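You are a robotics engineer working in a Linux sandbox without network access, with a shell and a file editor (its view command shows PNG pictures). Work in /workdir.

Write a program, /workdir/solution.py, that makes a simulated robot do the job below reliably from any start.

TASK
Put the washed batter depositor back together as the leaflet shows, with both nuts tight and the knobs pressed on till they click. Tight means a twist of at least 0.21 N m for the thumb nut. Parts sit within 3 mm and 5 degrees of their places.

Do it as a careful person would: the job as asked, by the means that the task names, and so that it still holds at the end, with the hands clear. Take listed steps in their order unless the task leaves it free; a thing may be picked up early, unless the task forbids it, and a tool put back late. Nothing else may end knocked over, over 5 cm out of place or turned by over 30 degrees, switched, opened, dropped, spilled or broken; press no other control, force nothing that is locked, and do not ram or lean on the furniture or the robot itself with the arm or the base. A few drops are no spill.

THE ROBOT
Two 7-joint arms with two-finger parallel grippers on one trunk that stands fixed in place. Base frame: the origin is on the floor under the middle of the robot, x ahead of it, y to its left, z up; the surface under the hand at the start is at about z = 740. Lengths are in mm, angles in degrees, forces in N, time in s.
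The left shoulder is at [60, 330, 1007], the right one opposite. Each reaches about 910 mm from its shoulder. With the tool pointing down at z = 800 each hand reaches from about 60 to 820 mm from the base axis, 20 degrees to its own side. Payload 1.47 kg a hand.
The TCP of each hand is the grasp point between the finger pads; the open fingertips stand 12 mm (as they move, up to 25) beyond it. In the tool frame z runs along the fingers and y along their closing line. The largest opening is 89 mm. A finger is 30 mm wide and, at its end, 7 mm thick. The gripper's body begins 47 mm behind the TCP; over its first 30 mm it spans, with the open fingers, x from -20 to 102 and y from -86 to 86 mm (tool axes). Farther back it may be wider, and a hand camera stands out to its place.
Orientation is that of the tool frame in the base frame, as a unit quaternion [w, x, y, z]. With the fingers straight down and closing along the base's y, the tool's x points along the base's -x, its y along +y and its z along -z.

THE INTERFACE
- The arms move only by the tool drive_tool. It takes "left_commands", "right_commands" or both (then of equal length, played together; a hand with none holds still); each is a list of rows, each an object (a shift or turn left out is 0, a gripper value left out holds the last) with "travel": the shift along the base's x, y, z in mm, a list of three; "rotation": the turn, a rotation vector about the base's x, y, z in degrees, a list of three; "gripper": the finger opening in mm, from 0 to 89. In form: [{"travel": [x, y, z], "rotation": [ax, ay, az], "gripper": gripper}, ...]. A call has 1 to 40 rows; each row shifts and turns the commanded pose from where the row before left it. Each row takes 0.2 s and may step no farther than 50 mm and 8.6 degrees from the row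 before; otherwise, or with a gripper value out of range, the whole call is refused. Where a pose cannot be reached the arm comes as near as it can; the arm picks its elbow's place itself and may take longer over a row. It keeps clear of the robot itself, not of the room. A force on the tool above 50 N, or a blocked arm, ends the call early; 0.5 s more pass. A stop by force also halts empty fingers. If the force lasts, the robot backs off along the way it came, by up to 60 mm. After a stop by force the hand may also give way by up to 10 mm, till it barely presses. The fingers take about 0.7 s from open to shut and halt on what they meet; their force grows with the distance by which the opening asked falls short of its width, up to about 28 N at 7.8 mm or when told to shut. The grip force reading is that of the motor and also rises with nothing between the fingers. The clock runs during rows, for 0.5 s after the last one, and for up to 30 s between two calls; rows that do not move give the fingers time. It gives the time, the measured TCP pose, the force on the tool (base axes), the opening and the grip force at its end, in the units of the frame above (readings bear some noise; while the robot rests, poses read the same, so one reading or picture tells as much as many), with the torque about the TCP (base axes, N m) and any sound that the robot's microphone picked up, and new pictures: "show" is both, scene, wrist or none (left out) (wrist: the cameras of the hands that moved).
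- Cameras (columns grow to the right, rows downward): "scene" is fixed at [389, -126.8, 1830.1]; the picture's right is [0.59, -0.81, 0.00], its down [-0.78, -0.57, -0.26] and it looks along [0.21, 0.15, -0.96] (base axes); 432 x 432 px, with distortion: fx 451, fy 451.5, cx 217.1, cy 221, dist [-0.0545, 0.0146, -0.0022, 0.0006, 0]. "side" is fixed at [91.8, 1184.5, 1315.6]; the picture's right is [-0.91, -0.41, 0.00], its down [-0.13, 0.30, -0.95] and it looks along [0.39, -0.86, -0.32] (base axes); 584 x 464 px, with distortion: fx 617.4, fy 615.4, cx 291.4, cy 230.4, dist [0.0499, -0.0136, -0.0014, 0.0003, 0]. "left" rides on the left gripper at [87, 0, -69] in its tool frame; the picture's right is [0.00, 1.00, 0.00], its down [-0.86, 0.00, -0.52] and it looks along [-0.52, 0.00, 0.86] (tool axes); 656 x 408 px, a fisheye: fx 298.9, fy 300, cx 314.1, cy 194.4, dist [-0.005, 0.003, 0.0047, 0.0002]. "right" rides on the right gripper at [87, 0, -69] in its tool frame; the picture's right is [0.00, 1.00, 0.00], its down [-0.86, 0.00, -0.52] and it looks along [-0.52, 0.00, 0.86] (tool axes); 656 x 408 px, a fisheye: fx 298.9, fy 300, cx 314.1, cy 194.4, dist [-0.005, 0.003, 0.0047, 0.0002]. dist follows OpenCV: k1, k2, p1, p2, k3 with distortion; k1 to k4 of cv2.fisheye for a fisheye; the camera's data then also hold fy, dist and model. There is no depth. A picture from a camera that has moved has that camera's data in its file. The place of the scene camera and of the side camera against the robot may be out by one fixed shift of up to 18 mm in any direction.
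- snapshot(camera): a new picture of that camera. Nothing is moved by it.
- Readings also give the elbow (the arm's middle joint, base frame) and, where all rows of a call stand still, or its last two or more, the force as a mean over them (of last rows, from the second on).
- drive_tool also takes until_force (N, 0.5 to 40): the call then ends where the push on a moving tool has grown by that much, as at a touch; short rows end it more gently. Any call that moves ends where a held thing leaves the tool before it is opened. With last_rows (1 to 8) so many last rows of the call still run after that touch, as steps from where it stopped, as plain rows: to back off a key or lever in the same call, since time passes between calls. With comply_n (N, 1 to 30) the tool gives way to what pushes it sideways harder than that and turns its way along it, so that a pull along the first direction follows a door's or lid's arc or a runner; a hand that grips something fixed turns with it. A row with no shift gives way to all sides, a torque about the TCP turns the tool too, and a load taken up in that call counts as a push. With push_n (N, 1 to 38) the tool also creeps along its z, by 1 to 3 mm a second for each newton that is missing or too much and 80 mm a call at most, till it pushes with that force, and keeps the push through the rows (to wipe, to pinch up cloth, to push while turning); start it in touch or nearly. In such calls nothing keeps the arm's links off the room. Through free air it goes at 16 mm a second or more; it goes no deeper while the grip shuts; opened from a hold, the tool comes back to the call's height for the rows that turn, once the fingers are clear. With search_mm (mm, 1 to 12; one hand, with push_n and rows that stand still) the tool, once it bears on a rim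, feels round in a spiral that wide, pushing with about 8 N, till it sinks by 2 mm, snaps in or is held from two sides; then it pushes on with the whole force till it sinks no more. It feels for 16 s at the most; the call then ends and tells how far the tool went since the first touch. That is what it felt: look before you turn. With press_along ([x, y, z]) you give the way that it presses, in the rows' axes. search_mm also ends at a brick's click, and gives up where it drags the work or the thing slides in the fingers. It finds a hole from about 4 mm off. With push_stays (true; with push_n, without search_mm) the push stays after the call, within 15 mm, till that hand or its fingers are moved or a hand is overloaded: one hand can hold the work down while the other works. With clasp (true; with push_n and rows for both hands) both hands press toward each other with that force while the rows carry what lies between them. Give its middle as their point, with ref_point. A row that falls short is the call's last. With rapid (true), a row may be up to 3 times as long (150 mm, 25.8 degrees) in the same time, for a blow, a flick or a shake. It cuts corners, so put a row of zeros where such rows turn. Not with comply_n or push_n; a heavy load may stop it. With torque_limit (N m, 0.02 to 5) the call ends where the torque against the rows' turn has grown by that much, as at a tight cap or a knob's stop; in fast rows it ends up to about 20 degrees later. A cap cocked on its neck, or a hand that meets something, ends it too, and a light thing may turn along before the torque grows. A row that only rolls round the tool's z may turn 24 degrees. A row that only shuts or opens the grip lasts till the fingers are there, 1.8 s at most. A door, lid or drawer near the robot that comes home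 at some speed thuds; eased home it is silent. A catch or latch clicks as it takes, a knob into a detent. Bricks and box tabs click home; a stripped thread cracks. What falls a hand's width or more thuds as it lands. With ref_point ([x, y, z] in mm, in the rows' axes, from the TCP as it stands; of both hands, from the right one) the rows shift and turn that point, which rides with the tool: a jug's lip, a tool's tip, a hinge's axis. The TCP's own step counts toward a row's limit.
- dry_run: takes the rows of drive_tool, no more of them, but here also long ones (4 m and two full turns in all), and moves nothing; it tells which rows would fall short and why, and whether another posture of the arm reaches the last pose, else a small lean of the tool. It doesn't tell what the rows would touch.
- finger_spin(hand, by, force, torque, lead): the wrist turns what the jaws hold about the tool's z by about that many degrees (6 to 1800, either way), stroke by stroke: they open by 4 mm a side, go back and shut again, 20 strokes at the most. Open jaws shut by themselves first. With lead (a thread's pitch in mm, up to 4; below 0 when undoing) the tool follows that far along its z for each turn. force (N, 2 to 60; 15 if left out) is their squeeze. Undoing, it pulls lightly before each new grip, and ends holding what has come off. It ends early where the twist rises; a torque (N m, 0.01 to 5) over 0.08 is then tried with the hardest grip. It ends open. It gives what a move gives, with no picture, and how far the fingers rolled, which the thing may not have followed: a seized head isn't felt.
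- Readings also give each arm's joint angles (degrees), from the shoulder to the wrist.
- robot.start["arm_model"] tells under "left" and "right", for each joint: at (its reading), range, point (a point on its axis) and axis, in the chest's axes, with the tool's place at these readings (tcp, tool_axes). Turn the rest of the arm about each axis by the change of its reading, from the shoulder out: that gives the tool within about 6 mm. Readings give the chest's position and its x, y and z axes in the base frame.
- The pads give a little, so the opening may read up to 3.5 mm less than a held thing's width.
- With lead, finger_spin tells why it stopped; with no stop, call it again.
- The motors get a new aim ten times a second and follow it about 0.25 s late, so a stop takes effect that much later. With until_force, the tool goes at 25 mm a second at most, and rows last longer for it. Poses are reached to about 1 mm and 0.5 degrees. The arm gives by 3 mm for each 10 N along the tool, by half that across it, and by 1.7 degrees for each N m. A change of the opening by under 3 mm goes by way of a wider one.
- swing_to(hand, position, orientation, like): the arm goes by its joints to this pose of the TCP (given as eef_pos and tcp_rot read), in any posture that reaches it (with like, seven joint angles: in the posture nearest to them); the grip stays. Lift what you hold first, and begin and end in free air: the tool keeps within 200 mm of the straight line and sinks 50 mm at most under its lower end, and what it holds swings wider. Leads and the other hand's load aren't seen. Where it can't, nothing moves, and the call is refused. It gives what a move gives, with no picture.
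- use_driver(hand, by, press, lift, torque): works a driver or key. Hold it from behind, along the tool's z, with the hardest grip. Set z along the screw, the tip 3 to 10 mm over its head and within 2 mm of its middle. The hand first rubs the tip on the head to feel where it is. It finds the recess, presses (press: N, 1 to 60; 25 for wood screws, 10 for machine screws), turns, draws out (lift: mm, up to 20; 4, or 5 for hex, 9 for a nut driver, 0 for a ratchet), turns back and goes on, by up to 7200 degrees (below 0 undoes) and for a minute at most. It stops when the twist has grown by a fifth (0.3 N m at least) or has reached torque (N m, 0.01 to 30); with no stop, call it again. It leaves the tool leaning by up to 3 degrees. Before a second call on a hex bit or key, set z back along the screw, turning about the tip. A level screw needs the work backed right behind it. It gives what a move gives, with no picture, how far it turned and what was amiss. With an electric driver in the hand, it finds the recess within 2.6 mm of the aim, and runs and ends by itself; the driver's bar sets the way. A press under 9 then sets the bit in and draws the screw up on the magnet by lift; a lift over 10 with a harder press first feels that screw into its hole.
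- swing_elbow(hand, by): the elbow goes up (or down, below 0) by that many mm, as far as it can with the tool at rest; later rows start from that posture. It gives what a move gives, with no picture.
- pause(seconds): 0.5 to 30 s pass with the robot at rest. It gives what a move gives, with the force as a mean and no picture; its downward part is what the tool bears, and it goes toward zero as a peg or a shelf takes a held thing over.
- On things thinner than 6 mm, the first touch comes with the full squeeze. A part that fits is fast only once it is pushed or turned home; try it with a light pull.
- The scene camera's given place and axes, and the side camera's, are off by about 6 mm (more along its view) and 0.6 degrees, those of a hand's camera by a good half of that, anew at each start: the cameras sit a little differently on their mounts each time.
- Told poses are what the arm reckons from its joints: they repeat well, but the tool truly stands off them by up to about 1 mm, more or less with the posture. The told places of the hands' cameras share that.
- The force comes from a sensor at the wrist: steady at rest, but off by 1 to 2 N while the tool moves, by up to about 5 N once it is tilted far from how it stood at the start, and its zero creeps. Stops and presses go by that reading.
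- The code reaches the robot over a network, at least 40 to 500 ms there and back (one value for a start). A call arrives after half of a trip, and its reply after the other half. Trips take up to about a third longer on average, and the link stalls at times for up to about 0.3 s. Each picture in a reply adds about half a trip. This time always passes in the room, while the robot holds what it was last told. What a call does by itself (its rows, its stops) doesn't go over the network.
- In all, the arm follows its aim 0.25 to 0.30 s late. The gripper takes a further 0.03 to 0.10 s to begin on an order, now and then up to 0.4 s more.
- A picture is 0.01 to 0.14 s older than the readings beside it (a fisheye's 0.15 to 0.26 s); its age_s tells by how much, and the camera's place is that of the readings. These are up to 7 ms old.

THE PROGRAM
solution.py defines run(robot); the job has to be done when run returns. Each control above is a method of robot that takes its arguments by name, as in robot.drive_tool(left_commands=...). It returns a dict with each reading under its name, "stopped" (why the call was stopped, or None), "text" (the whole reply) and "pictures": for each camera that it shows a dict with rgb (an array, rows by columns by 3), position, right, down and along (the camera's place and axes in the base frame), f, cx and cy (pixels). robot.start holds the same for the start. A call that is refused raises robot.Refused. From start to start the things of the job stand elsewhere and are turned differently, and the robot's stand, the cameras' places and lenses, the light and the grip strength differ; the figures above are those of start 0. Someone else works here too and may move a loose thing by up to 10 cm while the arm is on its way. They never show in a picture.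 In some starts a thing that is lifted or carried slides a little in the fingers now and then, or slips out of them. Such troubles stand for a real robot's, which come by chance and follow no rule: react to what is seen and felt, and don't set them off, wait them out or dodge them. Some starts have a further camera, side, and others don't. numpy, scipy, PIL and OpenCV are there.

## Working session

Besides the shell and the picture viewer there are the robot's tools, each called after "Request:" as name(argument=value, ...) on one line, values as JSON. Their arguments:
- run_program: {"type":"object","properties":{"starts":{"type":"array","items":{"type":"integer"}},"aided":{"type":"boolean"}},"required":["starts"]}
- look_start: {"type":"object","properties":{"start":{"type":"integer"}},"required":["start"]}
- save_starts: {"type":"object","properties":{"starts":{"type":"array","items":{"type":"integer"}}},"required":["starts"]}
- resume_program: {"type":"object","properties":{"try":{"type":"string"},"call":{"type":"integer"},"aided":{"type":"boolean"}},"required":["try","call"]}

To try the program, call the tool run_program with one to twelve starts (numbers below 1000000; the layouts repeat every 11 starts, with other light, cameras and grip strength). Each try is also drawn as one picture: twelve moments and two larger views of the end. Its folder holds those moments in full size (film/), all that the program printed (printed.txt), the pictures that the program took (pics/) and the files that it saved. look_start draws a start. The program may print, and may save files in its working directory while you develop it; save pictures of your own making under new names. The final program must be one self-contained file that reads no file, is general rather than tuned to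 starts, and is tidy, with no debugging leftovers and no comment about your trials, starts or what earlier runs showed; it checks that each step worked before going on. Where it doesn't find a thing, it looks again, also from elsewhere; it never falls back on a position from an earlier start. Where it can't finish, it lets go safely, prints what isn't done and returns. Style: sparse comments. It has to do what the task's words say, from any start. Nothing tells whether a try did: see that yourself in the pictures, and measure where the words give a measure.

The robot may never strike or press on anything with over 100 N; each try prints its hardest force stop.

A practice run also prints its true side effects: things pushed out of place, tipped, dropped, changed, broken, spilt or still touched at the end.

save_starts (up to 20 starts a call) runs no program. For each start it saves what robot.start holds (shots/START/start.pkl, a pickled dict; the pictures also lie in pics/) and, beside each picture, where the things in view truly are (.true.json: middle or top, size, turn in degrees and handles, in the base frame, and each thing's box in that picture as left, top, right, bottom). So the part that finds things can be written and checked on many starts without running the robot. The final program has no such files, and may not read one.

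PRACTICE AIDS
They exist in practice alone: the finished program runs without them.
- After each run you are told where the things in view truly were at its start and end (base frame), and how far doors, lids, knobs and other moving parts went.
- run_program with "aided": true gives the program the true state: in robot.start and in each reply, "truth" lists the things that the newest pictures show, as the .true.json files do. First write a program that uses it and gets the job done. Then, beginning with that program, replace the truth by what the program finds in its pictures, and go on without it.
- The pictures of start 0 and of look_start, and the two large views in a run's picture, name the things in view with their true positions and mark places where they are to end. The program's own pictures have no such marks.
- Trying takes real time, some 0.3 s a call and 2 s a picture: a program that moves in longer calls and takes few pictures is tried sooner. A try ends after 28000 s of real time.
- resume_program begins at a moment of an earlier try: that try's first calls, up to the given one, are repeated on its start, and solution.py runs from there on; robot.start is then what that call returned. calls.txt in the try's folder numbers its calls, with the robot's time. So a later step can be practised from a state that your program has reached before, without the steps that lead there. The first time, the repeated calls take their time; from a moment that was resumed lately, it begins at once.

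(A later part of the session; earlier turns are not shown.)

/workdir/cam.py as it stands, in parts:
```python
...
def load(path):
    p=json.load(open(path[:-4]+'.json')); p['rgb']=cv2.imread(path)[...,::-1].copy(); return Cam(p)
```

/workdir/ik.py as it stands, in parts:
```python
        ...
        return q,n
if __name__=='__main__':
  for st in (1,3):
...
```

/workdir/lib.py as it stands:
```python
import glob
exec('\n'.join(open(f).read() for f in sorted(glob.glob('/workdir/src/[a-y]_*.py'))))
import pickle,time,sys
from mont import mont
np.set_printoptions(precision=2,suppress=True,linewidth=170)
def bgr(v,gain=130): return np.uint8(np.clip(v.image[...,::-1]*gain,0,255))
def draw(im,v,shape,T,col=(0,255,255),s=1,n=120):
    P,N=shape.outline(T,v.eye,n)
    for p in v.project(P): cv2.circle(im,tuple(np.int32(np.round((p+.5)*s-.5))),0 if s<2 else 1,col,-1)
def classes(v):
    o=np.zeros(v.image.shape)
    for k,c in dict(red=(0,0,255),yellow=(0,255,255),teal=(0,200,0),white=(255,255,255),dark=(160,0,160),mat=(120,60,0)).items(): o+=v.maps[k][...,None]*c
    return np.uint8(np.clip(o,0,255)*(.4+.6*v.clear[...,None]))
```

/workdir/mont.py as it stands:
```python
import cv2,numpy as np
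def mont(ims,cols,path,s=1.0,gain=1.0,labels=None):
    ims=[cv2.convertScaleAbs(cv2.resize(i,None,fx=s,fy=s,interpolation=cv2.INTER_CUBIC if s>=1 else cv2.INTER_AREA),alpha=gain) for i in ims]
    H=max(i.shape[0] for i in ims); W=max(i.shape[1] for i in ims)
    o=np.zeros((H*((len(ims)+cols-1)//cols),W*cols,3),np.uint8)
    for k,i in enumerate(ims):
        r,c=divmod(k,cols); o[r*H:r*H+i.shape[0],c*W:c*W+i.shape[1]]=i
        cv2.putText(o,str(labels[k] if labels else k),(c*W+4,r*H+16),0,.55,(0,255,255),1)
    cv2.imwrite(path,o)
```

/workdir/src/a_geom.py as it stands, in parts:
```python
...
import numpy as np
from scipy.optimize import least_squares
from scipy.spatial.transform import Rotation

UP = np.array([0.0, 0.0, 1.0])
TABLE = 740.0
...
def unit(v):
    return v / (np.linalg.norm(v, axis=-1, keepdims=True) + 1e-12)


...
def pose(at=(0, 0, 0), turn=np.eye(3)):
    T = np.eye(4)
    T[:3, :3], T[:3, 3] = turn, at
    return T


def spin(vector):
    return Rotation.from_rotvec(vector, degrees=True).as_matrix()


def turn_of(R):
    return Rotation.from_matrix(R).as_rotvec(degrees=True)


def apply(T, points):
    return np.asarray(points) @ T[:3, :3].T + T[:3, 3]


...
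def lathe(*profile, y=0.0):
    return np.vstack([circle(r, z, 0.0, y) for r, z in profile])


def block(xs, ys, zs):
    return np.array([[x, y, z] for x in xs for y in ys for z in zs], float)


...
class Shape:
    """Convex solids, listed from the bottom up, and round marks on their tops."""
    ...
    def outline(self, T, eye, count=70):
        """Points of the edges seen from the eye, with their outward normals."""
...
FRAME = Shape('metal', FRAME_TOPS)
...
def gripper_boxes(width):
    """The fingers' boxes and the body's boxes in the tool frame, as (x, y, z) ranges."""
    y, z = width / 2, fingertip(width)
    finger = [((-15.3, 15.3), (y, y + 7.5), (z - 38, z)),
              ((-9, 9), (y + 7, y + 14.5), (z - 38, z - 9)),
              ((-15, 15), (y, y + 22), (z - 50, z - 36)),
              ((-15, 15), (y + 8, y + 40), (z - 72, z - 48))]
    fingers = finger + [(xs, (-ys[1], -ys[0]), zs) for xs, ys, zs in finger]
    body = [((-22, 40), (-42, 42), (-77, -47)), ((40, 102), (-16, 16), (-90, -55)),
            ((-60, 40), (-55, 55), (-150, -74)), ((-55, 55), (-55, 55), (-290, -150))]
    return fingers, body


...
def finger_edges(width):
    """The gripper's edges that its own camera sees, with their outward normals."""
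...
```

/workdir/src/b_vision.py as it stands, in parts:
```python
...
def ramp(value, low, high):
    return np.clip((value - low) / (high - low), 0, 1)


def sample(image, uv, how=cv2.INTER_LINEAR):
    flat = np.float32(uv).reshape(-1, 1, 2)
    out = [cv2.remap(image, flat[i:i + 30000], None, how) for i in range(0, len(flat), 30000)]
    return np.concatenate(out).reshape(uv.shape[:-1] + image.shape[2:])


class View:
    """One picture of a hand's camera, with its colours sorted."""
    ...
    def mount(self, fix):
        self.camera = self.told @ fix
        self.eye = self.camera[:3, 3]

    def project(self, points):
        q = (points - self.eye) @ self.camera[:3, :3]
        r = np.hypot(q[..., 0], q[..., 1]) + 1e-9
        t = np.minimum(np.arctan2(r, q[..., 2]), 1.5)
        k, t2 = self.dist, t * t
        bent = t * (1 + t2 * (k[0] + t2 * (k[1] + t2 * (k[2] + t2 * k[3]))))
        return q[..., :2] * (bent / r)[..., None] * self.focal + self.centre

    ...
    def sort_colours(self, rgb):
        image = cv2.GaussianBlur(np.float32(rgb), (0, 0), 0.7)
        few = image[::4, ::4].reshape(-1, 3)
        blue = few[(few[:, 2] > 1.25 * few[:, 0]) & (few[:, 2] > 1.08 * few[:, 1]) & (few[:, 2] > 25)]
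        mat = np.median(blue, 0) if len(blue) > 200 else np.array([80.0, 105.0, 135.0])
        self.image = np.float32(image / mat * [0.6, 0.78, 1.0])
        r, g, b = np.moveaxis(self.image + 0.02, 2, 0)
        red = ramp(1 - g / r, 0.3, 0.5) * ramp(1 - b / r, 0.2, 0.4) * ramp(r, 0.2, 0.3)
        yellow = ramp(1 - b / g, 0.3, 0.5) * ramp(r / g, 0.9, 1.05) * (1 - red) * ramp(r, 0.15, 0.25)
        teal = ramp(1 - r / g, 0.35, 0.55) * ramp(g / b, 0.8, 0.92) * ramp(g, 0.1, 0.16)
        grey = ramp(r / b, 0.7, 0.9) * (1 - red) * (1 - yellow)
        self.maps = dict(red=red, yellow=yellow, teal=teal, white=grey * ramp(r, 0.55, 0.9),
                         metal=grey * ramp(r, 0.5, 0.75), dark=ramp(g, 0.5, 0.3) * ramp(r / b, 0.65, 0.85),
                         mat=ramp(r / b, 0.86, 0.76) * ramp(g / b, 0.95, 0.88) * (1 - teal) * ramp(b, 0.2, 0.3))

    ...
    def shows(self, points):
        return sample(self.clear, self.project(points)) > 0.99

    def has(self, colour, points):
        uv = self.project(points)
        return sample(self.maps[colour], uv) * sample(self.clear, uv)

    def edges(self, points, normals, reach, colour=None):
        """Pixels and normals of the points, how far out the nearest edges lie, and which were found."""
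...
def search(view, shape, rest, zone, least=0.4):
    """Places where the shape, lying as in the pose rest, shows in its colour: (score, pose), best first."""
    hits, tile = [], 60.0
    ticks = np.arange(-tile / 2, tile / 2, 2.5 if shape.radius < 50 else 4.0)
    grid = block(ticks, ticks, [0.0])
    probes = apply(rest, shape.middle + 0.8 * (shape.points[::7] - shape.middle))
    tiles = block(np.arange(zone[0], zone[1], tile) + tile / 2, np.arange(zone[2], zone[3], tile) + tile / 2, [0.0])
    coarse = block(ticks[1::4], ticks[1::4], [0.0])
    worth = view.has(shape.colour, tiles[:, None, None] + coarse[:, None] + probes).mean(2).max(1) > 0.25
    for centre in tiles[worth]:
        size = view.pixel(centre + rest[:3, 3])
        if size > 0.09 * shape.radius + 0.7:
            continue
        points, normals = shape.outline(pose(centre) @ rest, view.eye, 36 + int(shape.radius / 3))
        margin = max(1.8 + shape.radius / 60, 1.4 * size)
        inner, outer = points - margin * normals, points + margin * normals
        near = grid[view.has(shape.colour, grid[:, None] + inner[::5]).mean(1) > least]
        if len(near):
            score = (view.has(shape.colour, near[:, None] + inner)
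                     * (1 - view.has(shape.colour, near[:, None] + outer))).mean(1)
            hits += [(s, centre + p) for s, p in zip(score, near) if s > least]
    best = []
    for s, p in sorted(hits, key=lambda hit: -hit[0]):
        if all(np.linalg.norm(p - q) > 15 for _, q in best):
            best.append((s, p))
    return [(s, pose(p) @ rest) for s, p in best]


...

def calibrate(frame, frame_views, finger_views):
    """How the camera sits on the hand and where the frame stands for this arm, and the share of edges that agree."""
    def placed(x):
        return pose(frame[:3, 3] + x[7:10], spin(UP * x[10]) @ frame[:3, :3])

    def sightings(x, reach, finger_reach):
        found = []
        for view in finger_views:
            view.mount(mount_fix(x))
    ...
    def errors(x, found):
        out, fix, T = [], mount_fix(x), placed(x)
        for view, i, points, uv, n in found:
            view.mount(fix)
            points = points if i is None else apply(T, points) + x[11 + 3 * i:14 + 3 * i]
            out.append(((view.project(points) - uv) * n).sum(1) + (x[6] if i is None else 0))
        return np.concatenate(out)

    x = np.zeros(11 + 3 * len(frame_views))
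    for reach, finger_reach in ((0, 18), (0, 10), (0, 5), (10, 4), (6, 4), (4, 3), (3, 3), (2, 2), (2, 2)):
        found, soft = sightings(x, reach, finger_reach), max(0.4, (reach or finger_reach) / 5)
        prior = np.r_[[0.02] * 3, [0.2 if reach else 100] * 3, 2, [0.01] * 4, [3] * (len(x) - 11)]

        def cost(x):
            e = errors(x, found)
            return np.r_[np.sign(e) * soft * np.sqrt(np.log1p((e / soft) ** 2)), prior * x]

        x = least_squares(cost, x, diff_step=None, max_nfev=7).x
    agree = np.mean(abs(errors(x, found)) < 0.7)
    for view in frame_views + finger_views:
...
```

View /workdir/v/a.png

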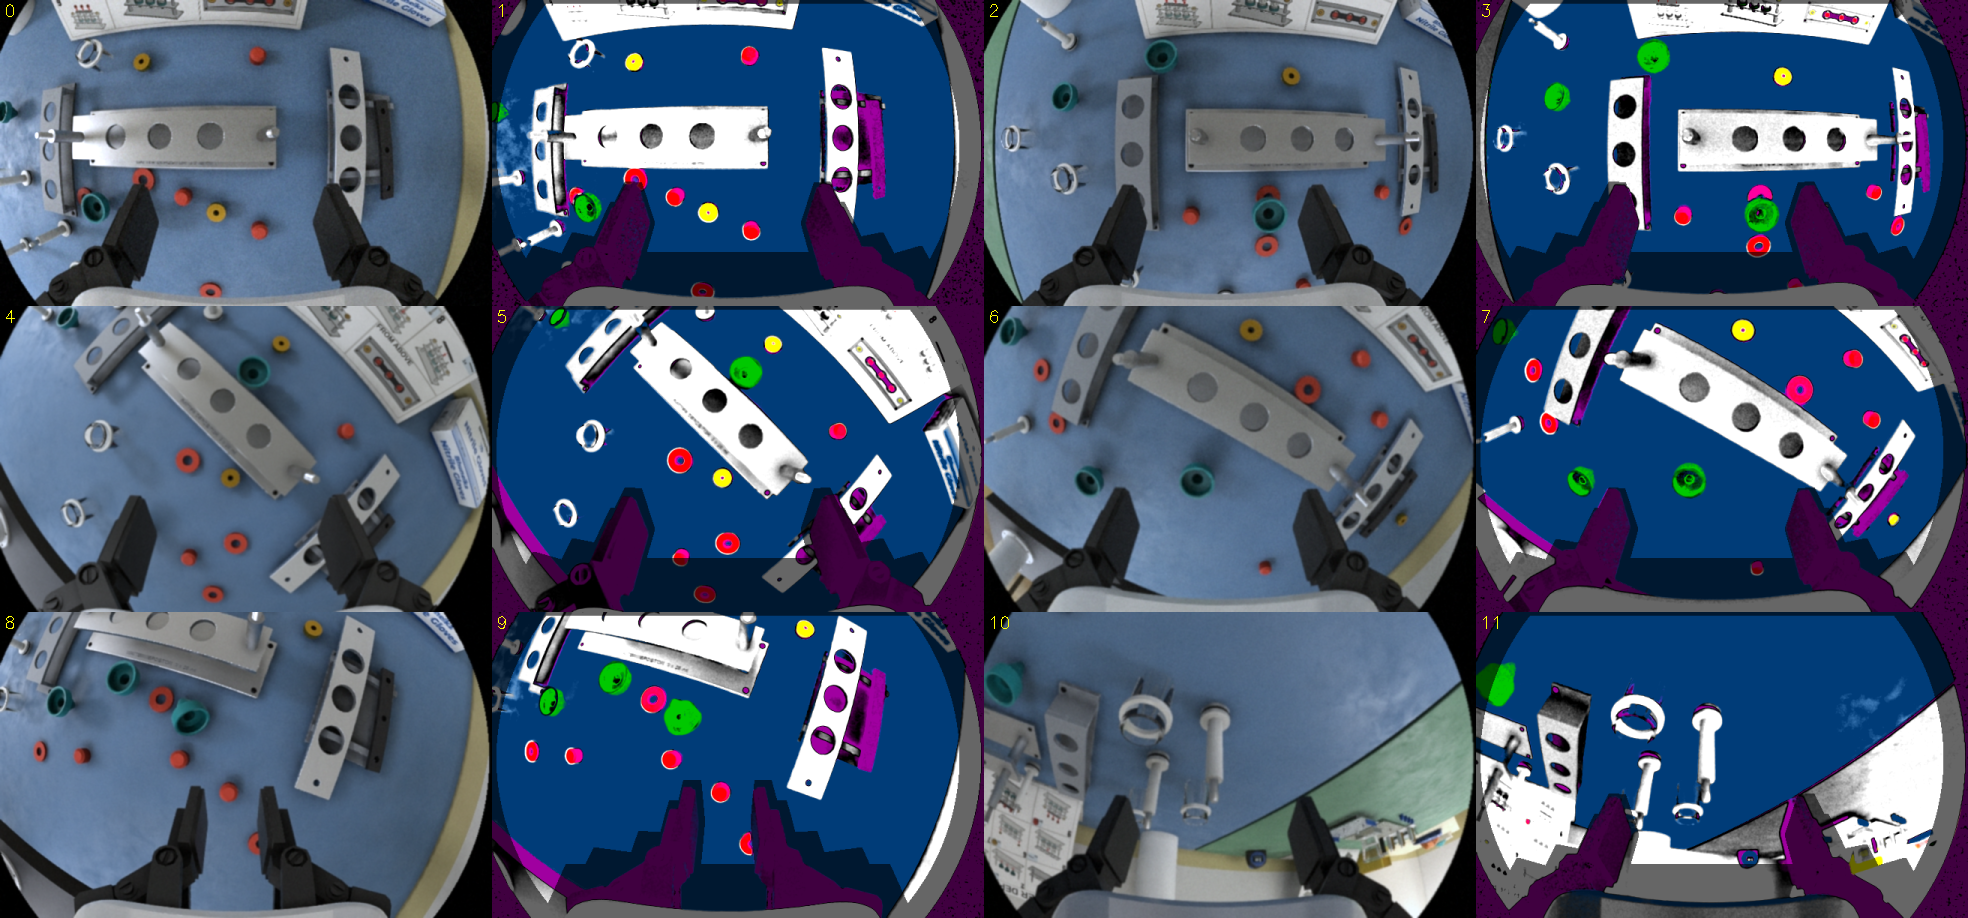

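```bash
cd /workdir && python3 - <<'E'
import re
s=open('src/b_vision.py').read()
s=s.replace("teal = ramp(1 - r / g, 0.35, 0.55) * ramp(g / b, 0.8, 0.92) * ramp(g, 0.1, 0.16)","teal = ramp(1 - r / g, 0.3, 0.48) * ramp(g / b, 0.78, 0.88) * ramp(g, 0.08, 0.13)")
s=s.replace("dark=ramp(g, 0.5, 0.3) * ramp(r / b, 0.65, 0.85),","dark=ramp(r, 0.5, 0.3) * ramp(r / b, 0.65, 0.85) * (1 - red),")
open('src/b_vision.py','w').write(s)
s=open('src/a_geom.py').read()
s=s.replace("((-22, 40), (-42, 42), (-77, -47))","((-22, 38), (-42, 42), (-77, -51))")
open('src/a_geom.py','w').write(s)
E
cat > t2.py <<'E'
from lib import *
for s in range(11):
    r=pickle.load(open(f'shots/{s}/start.pkl','rb')); out=[]
    if s==0: print(list(r['pictures']['left']['along']))
    t0=time.time()
    for h in('left','right'):
        v=View(r['pictures'][h],r[h+'_width']); H=[]
        for yaw in range(-30,31,6): H+=[(sc,T,yaw) for sc,T in search(v,FRAME,pose(UP*TABLE,spin(UP*yaw)),(450,850,-350,350),.3)]
        H.sort(key=lambda a:-a[0]); out.append([(round(float(a),2),T[:2,3].round().tolist(),y) for a,T,y in H[:2]])
    print(s,out,round(time.time()-t0,1))
for s,yc in((1,122),(3,-128),(7,72),(0,22),(6,-28)):
    L=pickle.load(open(f'runs/007_start{s}/log.pkl','rb'))
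    for h in('right','left'):
        vs=[View(p,r[c+'_width']) for c,p,r,t in L if c==h]; t0=time.time()
        fix,F,ag=calibrate(pose((680,yc+2,740)),vs[:7],vs[7:])
        print(s,h,fix[:3,3],turn_of(fix[:3,:3]),F[:3,3]-[678,yc,740],turn_of(F[:3,:3])[2].round(2),round(ag,2),round(time.time()-t0,1))
        pickle.dump((fix,F),open(f'v/cal{s}{h}.pkl','wb'))
x,lab,nd,m=pickle.load(open('ba.pkl','rb'))
for l,p in zip(lab,x[nd:].reshape(-1,m)): print(l,p[4:11],p[:4])
E
python3 t2.py
```

```text
[np.float64(0.5176), np.float64(-0.0002), np.float64(-0.8556)]
0 [[(0.65, [674.0, 14.0], 0), (0.56, [674.0, 114.0], 0)], [(0.67, [678.0, 14.0], 0), (0.53, [678.0, -130.0], 0)]] 3.2
1 [[(0.67, [674.0, 222.0], 0), (0.6, [674.0, 118.0], 0)], [(0.73, [678.0, 122.0], 0), (0.54, [678.0, 98.0], 0)]] 3.0
2 [[(0.7, [670.0, 62.0], 0), (0.61, [670.0, 166.0], 0)], [(0.79, [674.0, 66.0], 0), (0.57, [670.0, 82.0], 0)]] 2.4
3 [[(0.74, [678.0, -130.0], 0), (0.53, [678.0, -146.0], 0)], [(0.9, [674.0, -130.0], 0), (0.63, [674.0, -146.0], 0)]] 2.5
4 [[(0.62, [674.0, -30.0], 0), (0.46, [674.0, 70.0], 0)], [(0.69, [678.0, -38.0], 0), (0.59, [678.0, -86.0], 0)]] 2.9
5 [[(0.71, [682.0, 118.0], 0), (0.58, [682.0, 134.0], 0)], [(0.72, [678.0, 118.0], 0), (0.53, [678.0, -30.0], 0)]] 2.9
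6 [[(0.69, [678.0, -34.0], 0), (0.51, [678.0, 62.0], 0)], [(0.65, [666.0, -34.0], 0), (0.55, [666.0, -130.0], 0)]] 2.7
7 [[(0.81, [686.0, 78.0], 0), (0.69, [686.0, 94.0], 0)], [(0.69, [678.0, 70.0], 0), (0.51, [678.0, -78.0], 0)]] 2.7
8 [[(0.7, [682.0, 62.0], 0), (0.59, [682.0, 166.0], 0)], [(0.72, [674.0, 70.0], 0), (0.49, [674.0, -34.0], 0)]] 2.8
9 [[(0.62, [690.0, 130.0], 0), (0.61, [690.0, 66.0], 0)], [(0.73, [682.0, 74.0], 0), (0.58, [682.0, -26.0], 0)]] 2.9
10 [[(0.65, [678.0, 70.0], 0), (0.64, [678.0, 118.0], 0)], [(0.71, [678.0, 70.0], 0), (0.5, [670.0, 70.0], 6)]] 1.9
1 right [-0.01  0.66  1.15] [-0.03  0.11  0.05] [-0.36 -0.69  0.78] 0.01 0.87 1.7
1 left [3.01 0.27 1.1 ] [-0.32 -0.26  0.03] [-0.24 -1.04  0.16] -0.16 0.92 1.6
3 right [-0.55 -0.55  0.67] [-0.41  0.03 -0.21] [-1.1  -0.93 -1.99] 0.4 0.85 1.7
3 left [-1.83 -0.71 -0.22] [ 0.13  0.12 -0.11] [-0.43 -1.7  -1.89] 0.15 0.88 1.5
7 right [-0.74  1.62  3.17] [0.1  0.17 0.31] [-0.98 -2.07  5.09] 0.02 0.85 1.5
7 left [0.6  0.07 2.36] [ 0.34 -0.41 -0.16] [-0.83  0.31  6.66] 0.31 0.89 1.4
0 right [ 1.71 -2.17 -1.43] [-0.21  0.19 -0.09] [-0.65 -1.65  0.75] 0.04 0.89 1.4
0 left [ 3.57 -2.68 -1.59] [-0.56  0.22 -0.16] [ 0.36 -1.7  -2.48] -0.0 0.88 1.6
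6 right [ 1.28 -2.04 -0.25] [-0.96  0.26 -0.51] [ 0.73 -1.19 -4.42] 0.32 0.85 1.2
6 left [2.16 0.37 1.3 ] [-0.1   0.04 -0.22] [ 0.77 -2.25 -1.37] -0.01 0.87 1.2
(1, 'right') [-0.11  0.8   1.09  0.01 -0.11 -0.07  0.15] [677.69 121.28 740.89   0.03]
(1, 'left') [ 2.88  0.39  1.04  0.31  0.24 -0.04  0.09] [677.8  120.85 740.1   -0.19]
(3, 'right') [-0.45  1.9  -2.73  0.15  0.01  0.1  -0.11] [ 676.62 -128.97  741.37    0.24]
(3, 'left') [-1.96  1.21 -2.77 -0.34 -0.13  0.11 -0.05] [ 677.37 -129.65  740.64    0.15]
(7, 'right') [-0.93 -0.57  6.57  0.05 -0.21 -0.28 -0.06] [677.58  70.16 741.29   0.05]
(7, 'left') [ 0.75 -3.45  8.04 -0.08  0.45  0.   -0.06] [678.01  71.96 740.45   0.13]
(0, 'right') [ 1.73 -0.94 -2.86  0.05 -0.16  0.   -0.1 ] [677.29  20.3  742.15  -0.06]
(0, 'left') [ 3.41 -1.12 -4.05  0.45 -0.24  0.15  0.01] [678.03  20.37 739.95  -0.  ]
(6, 'right') [ 1.48  1.89 -6.02  0.62 -0.2   0.36  0.1 ] [678.12 -29.41 741.51   0.11]
(6, 'left') [ 1.91  2.27 -1.3  -0.1  -0.1   0.27 -0.27] [678.51 -30.14 741.25   0.05]
```

```bash
cd /workdir && python3 - <<'E'
s=open('src/b_vision.py').read()
s=s.replace("""        def cost(x):
            e = errors(x, found)
            return np.r_[np.sign(e) * soft * np.sqrt(np.log1p((e / soft) ** 2)), prior * x]

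        x = least_squares(cost, x, diff_step=None, max_nfev=7).x
""","""        e, step = errors(x, found), np.zeros(len(x))
        A = np.column_stack([(errors(x + d, found) - e) / 0.01 for d in np.eye(len(x)) * 0.01])
        for _ in range(12):
            w = 1 / (1 + ((e + A @ step) / soft) ** 2)
            step = -np.linalg.solve((A.T * w) @ A + np.diag(prior ** 2), (A.T * w) @ e + prior ** 2 * x)
        x = x + step
""")
s=s.replace("""            score = (view.has(shape.colour, near[:, None] + inner)
                     * (1 - view.has(shape.colour, near[:, None] + outer))).mean(1)
""","""            weight = np.exp(8 * (normals @ normals.T - 1)).sum(1) ** -0.7
            score = (view.has(shape.colour, near[:, None] + inner)
                     * (1 - view.has(shape.colour, near[:, None] + outer))) @ weight / weight.sum()
""")
open('src/b_vision.py','w').write(s)
s=open('src/a_geom.py').read()
s=s.replace("from scipy.optimize import least_squares\n","")
open('src/a_geom.py','w').write(s)
E
python3 t2.py | head -22
```

```text
[np.float64(0.5176), np.float64(-0.0002), np.float64(-0.8556)]
0 [[(0.63, [674.0, 14.0], 0), (0.55, [674.0, 114.0], 0)], [(0.69, [678.0, 14.0], 0), (0.56, [678.0, -130.0], 0)]] 2.1
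1 [[(0.68, [674.0, 222.0], 0), (0.57, [674.0, 122.0], 0)], [(0.72, [678.0, 122.0], 0), (0.55, [678.0, -22.0], 0)]] 1.8
2 [[(0.68, [670.0, 62.0], 0), (0.59, [670.0, 166.0], 0)], [(0.79, [674.0, 66.0], 0), (0.51, [666.0, 66.0], 6)]] 2.1
3 [[(0.73, [678.0, -130.0], 0), (0.53, [670.0, -130.0], 6)], [(0.89, [674.0, -130.0], 0), (0.59, [678.0, -130.0], 6)]] 2.0
4 [[(0.61, [674.0, -30.0], 0), (0.43, [674.0, 70.0], 0)], [(0.64, [678.0, -38.0], 0), (0.53, [678.0, -86.0], 0)]] 2.2
5 [[(0.66, [682.0, 118.0], 0), (0.49, [678.0, 114.0], 6)], [(0.71, [678.0, 118.0], 0), (0.55, [678.0, -30.0], 0)]] 2.1
6 [[(0.7, [678.0, -34.0], 0), (0.48, [678.0, -34.0], -6)], [(0.62, [670.0, -34.0], 0), (0.53, [666.0, -130.0], 0)]] 2.0
7 [[(0.79, [686.0, 78.0], 0), (0.61, [686.0, 94.0], 0)], [(0.7, [678.0, 70.0], 0), (0.54, [678.0, -74.0], 0)]] 2.0
8 [[(0.71, [682.0, 66.0], 0), (0.61, [682.0, 166.0], 0)], [(0.74, [674.0, 70.0], 0), (0.53, [678.0, 70.0], -6)]] 2.2
9 [[(0.58, [690.0, 66.0], 0), (0.58, [690.0, 166.0], 0)], [(0.72, [682.0, 74.0], 0), (0.57, [682.0, -26.0], 0)]] 2.1
10 [[(0.59, [678.0, 70.0], 0), (0.57, [678.0, 118.0], 0)], [(0.73, [678.0, 70.0], 0), (0.55, [670.0, 70.0], 6)]] 1.7
1 right [-0.01  0.65  1.16] [-0.03  0.11  0.06] [-0.35 -0.7   0.77] 0.01 0.87 0.4
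1 left [3.01 0.27 1.09] [-0.32 -0.26  0.03] [-0.24 -1.04  0.16] -0.16 0.92 0.4
3 right [-0.56 -0.55  0.67] [-0.41  0.03 -0.22] [-1.11 -0.93 -1.99] 0.4 0.85 0.4
3 left [-1.83 -0.71 -0.22] [ 0.13  0.12 -0.11] [-0.43 -1.7  -1.89] 0.15 0.88 0.5
7 right [-0.74  1.62  3.17] [0.1  0.17 0.31] [-0.97 -2.07  5.09] 0.02 0.85 0.5
7 left [ 0.85 -3.32  7.59] [ 0.08 -0.47 -0.02] [-0.09 -0.01  1.01] 0.16 0.92 0.4
0 right [ 1.71 -2.17 -1.43] [-0.21  0.19 -0.09] [-0.65 -1.65  0.74] 0.04 0.89 0.4
0 left [ 3.57 -2.68 -1.59] [-0.56  0.22 -0.16] [ 0.36 -1.7  -2.48] -0.0 0.88 0.4
6 right [ 1.28 -2.04 -0.25] [-0.96  0.26 -0.51] [ 0.73 -1.19 -4.42] 0.32 0.85 0.5
6 left [2.16 0.37 1.3 ] [-0.1   0.04 -0.22] [ 0.77 -2.25 -1.37] -0.01 0.87 0.4
```

```bash
cd /workdir && python3 - <<'E'
s=open('src/b_vision.py').read()
s=s.replace('''def calibrate(frame''','''def camera_shift(finger_views):
    """A first guess of the camera's place on the hand, from where the dark fingers show."""
    shifts = block(np.arange(-6, 6.1, 0.75), np.arange(-6, 6.1, 0.75), np.arange(-11, 11.1, 0.75))
    score = np.zeros(len(shifts))
    for view in finger_views:
        view.mount(np.eye(4))
        points, normals = finger_edges(view.width)
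        points, normals = apply(view.tool, points[::2]), normals[::2] @ view.tool[:3, :3].T
        moved = points - (shifts @ view.told[:3, :3].T)[:, None]
        inner, outer = (sample(view.maps['mat'], view.project(moved + d * normals)) for d in (-0.8, 0.8))
        score += (outer * (1 - inner)).sum(1)
    return shifts[np.argmax(score)]


def calibrate(frame''')
s=s.replace("""    for reach, finger_reach in ((0, 18), (0, 10), (0, 5), (10, 4),""","""    x[:3] = camera_shift(finger_views)
    for reach, finger_reach in ((0, 4), (10, 4),""")
open('src/b_vision.py','w').write(s)
E
sed -i 's/^for s in range(11):/for s in range(0):/' t2.py; python3 t2.py
```

```text
1 right [-0.01  0.65  1.16] [-0.03  0.11  0.06] [-0.35 -0.7   0.77] 0.01 0.87 0.6
1 left [ 2.95  1.32 -0.22] [-0.21 -0.24  0.01] [-0.42 -1.    1.55] -0.14 0.92 0.6
3 right [-0.35  1.82 -2.7 ] [-0.19 -0.02 -0.12] [-1.52 -1.12  1.62] 0.27 0.9 0.6
3 left [-1.87  1.13 -2.74] [ 0.3   0.13 -0.13] [-0.73 -1.59  0.86] 0.18 0.92 0.6
7 right [-0.83 -0.66  6.62] [-0.08  0.2   0.27] [-0.48 -1.88  1.3 ] 0.06 0.9 0.7
7 left [ 0.92 -3.51  8.1 ] [ 0.07 -0.48  0.01] [-0.07 -0.06  0.49] 0.12 0.94 0.7
0 right [ 1.81 -1.02 -2.84] [-0.08  0.16 -0.03] [-0.81 -1.72  2.23] -0.03 0.89 0.6
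0 left [ 3.41 -0.21 -5.17] [-0.34  0.26 -0.24] [-0.11 -1.53  1.35] 0.1 0.92 0.6
6 right [ 1.57  1.79 -6.  ] [-0.65  0.2  -0.37] [ 0.02 -1.46  1.62] 0.14 0.91 0.5
6 left [ 2.09  2.21 -1.28] [ 0.07  0.06 -0.26] [ 0.43 -2.15  1.41] 0.04 0.9 0.5
(1, 'right') [-0.11  0.8   1.09  0.01 -0.11 -0.07  0.15] [677.69 121.28 740.89   0.03]
(1, 'left') [ 2.88  0.39  1.04  0.31  0.24 -0.04  0.09] [677.8  120.85 740.1   -0.19]
(3, 'right') [-0.45  1.9  -2.73  0.15  0.01  0.1  -0.11] [ 676.62 -128.97  741.37    0.24]
(3, 'left') [-1.96  1.21 -2.77 -0.34 -0.13  0.11 -0.05] [ 677.37 -129.65  740.64    0.15]
(7, 'right') [-0.93 -0.57  6.57  0.05 -0.21 -0.28 -0.06] [677.58  70.16 741.29   0.05]
(7, 'left') [ 0.75 -3.45  8.04 -0.08  0.45  0.   -0.06] [678.01  71.96 740.45   0.13]
(0, 'right') [ 1.73 -0.94 -2.86  0.05 -0.16  0.   -0.1 ] [677.29  20.3  742.15  -0.06]
(0, 'left') [ 3.41 -1.12 -4.05  0.45 -0.24  0.15  0.01] [678.03  20.37 739.95  -0.  ]
(6, 'right') [ 1.48  1.89 -6.02  0.62 -0.2   0.36  0.1 ] [678.12 -29.41 741.51   0.11]
(6, 'left') [ 1.91  2.27 -1.3  -0.1  -0.1   0.27 -0.27] [678.51 -30.14 741.25   0.05]
```

```bash
cd /workdir && cat > t3.py <<'E'
from lib import *
import json
s=int(sys.argv[1])
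truth=json.load(open(f'shots/{s}/pics/000_scene.true.json'))['things']
L=pickle.load(open(f'runs/007_start{s}/log.pkl','rb')); ims=[]; D=[]
for i,(c,p,r,t) in enumerate(L):
    if i%10 not in (0,1,3,5,7): continue
    fix,F=pickle.load(open(f'v/cal{s}{c}.pkl','rb')); v=View(p,r[c+'_width'],fix); im=bgr(v); t0=time.time()
    for k in('nozzle','ring','barrel','nut','piston','knob'):
        for sc,T in search(v,SHAPES[k],pose(UP*F[2,3]),ZONE):
            T,m=fit(SHAPES[k],T,[v]); D.append((k,i,sc,m,T[:3,3]))
            draw(im,v,SHAPES[k],T,(0,255,255) if m>.5 else (255,0,255),n=40)
            cv2.putText(im,'%s %d %d'%(k[:2],sc*100,m*100),tuple(np.int32(v.project(T[:3,3])+[8,-12])),0,.4,(255,255,255) if m>.5 else (0,0,0))
    ims.append(im); dt=time.time()-t0
print(dt)
mont(ims[:9],3,'v/a.png')
for t in truth:
    k=t['name'].split()[-1]; d=[(i,sc,m,p[:2]-t['centre'][:2]) for kk,i,sc,m,p in D if kk==k and np.linalg.norm(p[:2]-t['centre'][:2])<10]
    print(k,t['centre'],' '.join('%d:%.2f/%.2f(%.1f,%.1f)'%(i,sc,m,*e) for i,sc,m,e in d))
E
python3 t3.py 1
```

```text
0.6426565647125244
nozzle [736.0, 509.0, 762.0] 10:0.41/0.71(-3.4,-0.5) 13:0.49/0.37(1.2,-0.1) 17:0.85/0.55(0.6,-1.1)
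ring [422.0, 70.0, 743.0] 1:0.91/0.87(-0.3,1.1) 5:0.70/0.97(-0.4,1.0) 7:0.80/0.96(-0.2,0.9) 11:0.94/0.93(-0.3,2.1) 15:0.87/0.59(-0.6,2.2) 17:0.90/0.78(-0.4,2.0)
barrel [808.0, 253.0, 772.0] 0:0.49/0.52(1.5,3.5) 3:0.91/0.89(-0.1,2.1) 10:0.49/0.58(1.0,1.7) 11:0.57/0.56(2.0,1.5) 13:0.81/0.72(1.2,1.9)
piston [514.0, 345.0, 792.0] 3:0.79/0.62(-2.8,6.4) 10:0.78/0.90(1.1,4.7) 11:0.62/0.63(0.3,6.2) 17:0.80/0.88(-0.3,2.1)
nozzle [557.0, 172.0, 762.0] 0:0.90/0.87(0.4,1.6) 5:0.57/0.32(-0.9,0.4) 7:0.49/0.37(-2.1,-2.9) 10:0.86/0.94(0.2,1.7) 11:0.95/0.79(0.6,1.4) 13:0.89/0.49(1.0,0.9) 15:0.95/0.85(-0.0,0.9) 17:0.98/1.00(-0.1,0.9)
ring [614.0, 169.0, 743.0] 0:0.97/0.79(0.4,0.8) 1:0.43/0.77(0.9,2.8) 3:0.60/0.58(-0.2,3.7) 5:0.57/0.84(0.8,0.6) 7:0.71/0.76(0.9,-0.2) 10:0.87/0.72(0.5,1.3) 11:0.99/0.71(1.3,2.3) 13:0.99/0.78(0.6,1.2) 15:1.00/0.86(0.2,1.3) 17:0.99/0.87(0.3,1.0)
barrel [595.0, 559.0, 772.0] 10:0.77/0.80(1.8,7.3) 13:0.54/0.59(1.5,2.1) 17:0.77/0.72(1.5,3.5)
piston [601.0, 452.0, 792.0] 3:0.57/0.75(-1.1,7.2) 11:0.44/0.66(2.2,8.0) 13:0.69/0.72(-0.1,6.7) 17:0.73/0.85(1.3,4.0)
nozzle [572.0, 243.0, 762.0] 0:0.77/0.69(0.2,2.0) 3:0.69/0.54(-0.5,2.4) 10:0.91/0.93(0.4,1.8) 11:0.75/0.65(0.8,1.9) 15:0.91/0.82(-0.2,0.9) 17:0.91/1.00(0.1,1.2)
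ring [576.0, 288.0, 743.0] 10:0.55/0.65(0.3,0.4) 17:0.95/1.00(0.4,0.6)
barrel [449.0, 294.0, 772.0] 5:0.73/0.70(-4.5,7.3) 10:0.86/0.84(-0.6,2.4) 15:0.74/0.64(-1.1,1.6) 17:0.88/0.79(-0.7,1.5)
piston [445.0, 500.0, 792.0] 10:0.63/0.66(0.8,8.8)
plate [678.0, -142.0, 760.0] 
bar [660.0, -212.0, 760.0] 
knob [593.0, 104.0, 750.0] 0:0.98/0.98(-0.5,1.0) 1:1.00/0.92(-0.4,1.0) 3:0.95/1.00(-0.3,1.2) 5:0.87/0.95(-0.6,1.0) 7:0.96/0.94(-0.3,0.7) 10:0.99/0.99(-0.8,1.3) 11:1.00/0.93(-0.1,1.1) 13:1.00/0.95(-0.2,1.2) 15:1.00/0.96(-0.5,1.4) 17:1.00/0.99(-0.6,1.4)
knob [542.0, -7.0, 750.0] 0:0.93/0.98(-0.3,1.2) 1:0.88/0.91(-0.5,1.0) 3:0.86/0.92(-0.2,1.5) 5:0.84/1.00(-0.5,1.2) 7:0.91/1.00(-0.4,1.3) 10:0.95/1.00(-1.2,2.4) 15:0.88/1.00(-0.7,2.9) 17:0.90/1.00(-1.0,2.5)
```

View /workdir/v/a.png

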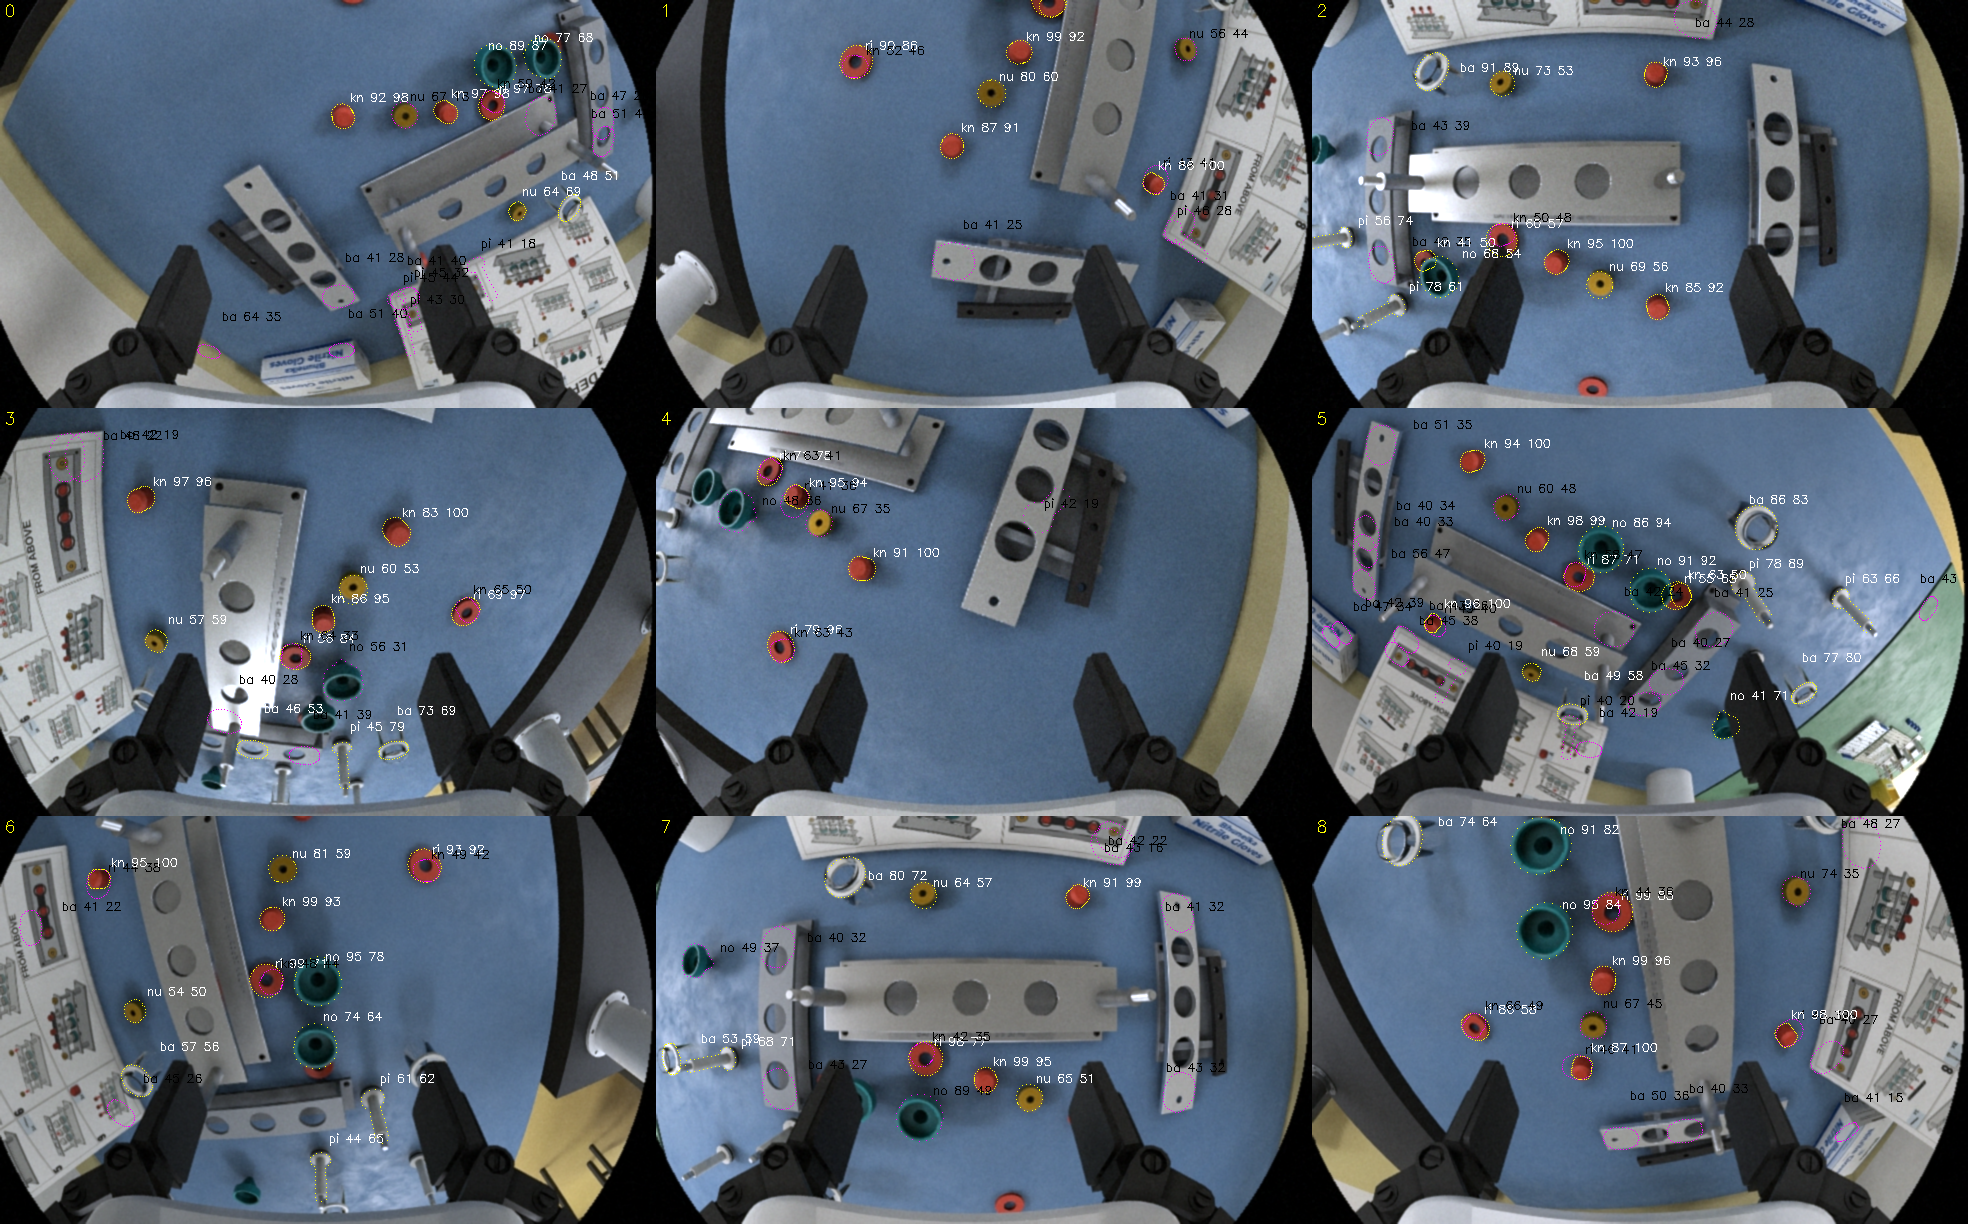

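```bash
cd /workdir && cat > t4.py <<'E'
from lib import *
from scipy.optimize import least_squares
from scipy.spatial import cKDTree
M={'nozzle':(lambda p:[lathe((p[0],0),(p[1],p[2]),(p[1],p[3])),lathe((p[4],p[3]),(p[4],p[5]))],[5,15,20,26,23,44]),
 'ring':(lambda p:[lathe((p[0],0),(p[0],p[1]))],[18.5,6]),
 'barrel':(lambda p:[lathe((p[0],p[1]),(p[0],p[2]))],[23,44,50]),
 'nut':(lambda p:[lathe((p[0],0),(p[0],p[1])),lathe((p[2],p[1]),(p[2],p[3]))],[9,5,13,15]),
 'piston':(lambda p:[lathe((p[0],p[1]),(p[0],p[2])),lathe((p[3],p[2]),(p[3],p[4]))],[15.5,9,14,7.5,85]),
 'knob':(lambda p:[lathe((p[0],0),(p[0],p[1]),(p[2],p[3]))],[12,17,8,21])}
def shapefit(k,inst,p):
    f=M[k][0]; col=SHAPES[k].colour; p0=np.array(p,float); p=p0.copy()
    for reach in(4,3,2,1.5):
        sh=Shape(col,f(p)); obs=[]
        for I in inst:
            I[0],m=fit(sh,I[0],I[1],reaches=(2,1))
            for v in I[1]:
                P,N=sh.outline(I[0],v.eye,70); uv,n,off,ok=v.edges(P,N,reach,col); ok&=v.shows(P)
                obs.append((I,v,(uv+off[:,None]*n)[ok]))
        def res(p,d=np.zeros(3)):
            sh=Shape(col,f(p)); out=[]
            for I,v,q in obs:
                P,N=sh.outline(pose(d)@I[0],v.eye,300); uv=v.project(P); n=unit(v.project(P+.1*N)-uv); i=cKDTree(uv).query(q)[1]
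                out.append(((uv[i]-q)*n[i]).sum(1))
            return np.concatenate(out)
        e=res(p); A=[(res(p+d)-e)/.2 for d in np.eye(len(p))*.2]; own=np.concatenate([np.full(len(q),[I is J for J in inst].index(True)) for I,v,q in obs])
        for d in np.eye(3)[:2]*.2:
            g=(res(p,d)-e)/.2; A+=[g*(own==j) for j in range(len(inst))]
        A=np.array(A+[e*0+1]).T; x=np.zeros(A.shape[1])
        for _ in range(10):
            w=1/(1+((e+A@x)/.5)**2); x=-np.linalg.solve((A.T*w)@A+np.eye(len(x))*.5,(A.T*w)@e)
        p+=x[:len(p)]
    print(k,len(inst),len(obs),p,'bias px',x[-1].round(2),'mad',np.median(abs(e+A@x)).round(2)); return p
if __name__=='__main__':
  inst={k:[] for k in M}
  for s in (0,1,3,6,7):
    L=pickle.load(open(f'runs/007_start{s}/log.pkl','rb'))
    for h in('left','right'):
        fix,F=pickle.load(open(f'v/cal{s}{h}.pkl','rb')); vs=[View(p,r[c+'_width'],fix) for c,p,r,t in L if c==h][:8]
        for k in M:
            G=[]
            for v in vs:
                for sc,T in search(v,SHAPES[k],pose(UP*(F[2,3]-.8)),ZONE,.6):
                    for g in G:
                        if np.linalg.norm(g[0][:2,3]-T[:2,3])<12: g[1].append(v); break
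                    else: G.append([T,[v]])
            inst[k]+=[g for g in G if len(g[1])>=3][:3]
  for k in M: shapefit(k,inst[k],M[k][1])
E
time python3 t4.py
```

```text
nozzle 19 114 [ 6.56 16.04 18.93 28.61 23.78 42.68] bias px -0.88 mad 0.52
ring 26 131 [18.64  6.  ] bias px -0.57 mad 0.21
barrel 17 71 [22.7  47.83 50.05] bias px 0.59 mad 0.37
nut 15 80 [ 7.77 11.37 12.88 17.9 ] bias px 0.2 mad 0.35
piston 11 40 [15.47 14.51 16.37  7.66 84.75] bias px -0.02 mad 0.23
knob 29 164 [12.32 17.28  8.28 21.87] bias px -0.63 mad 0.19
real	1m11.374s
user	1m1.195s
sys	0m3.201s
```

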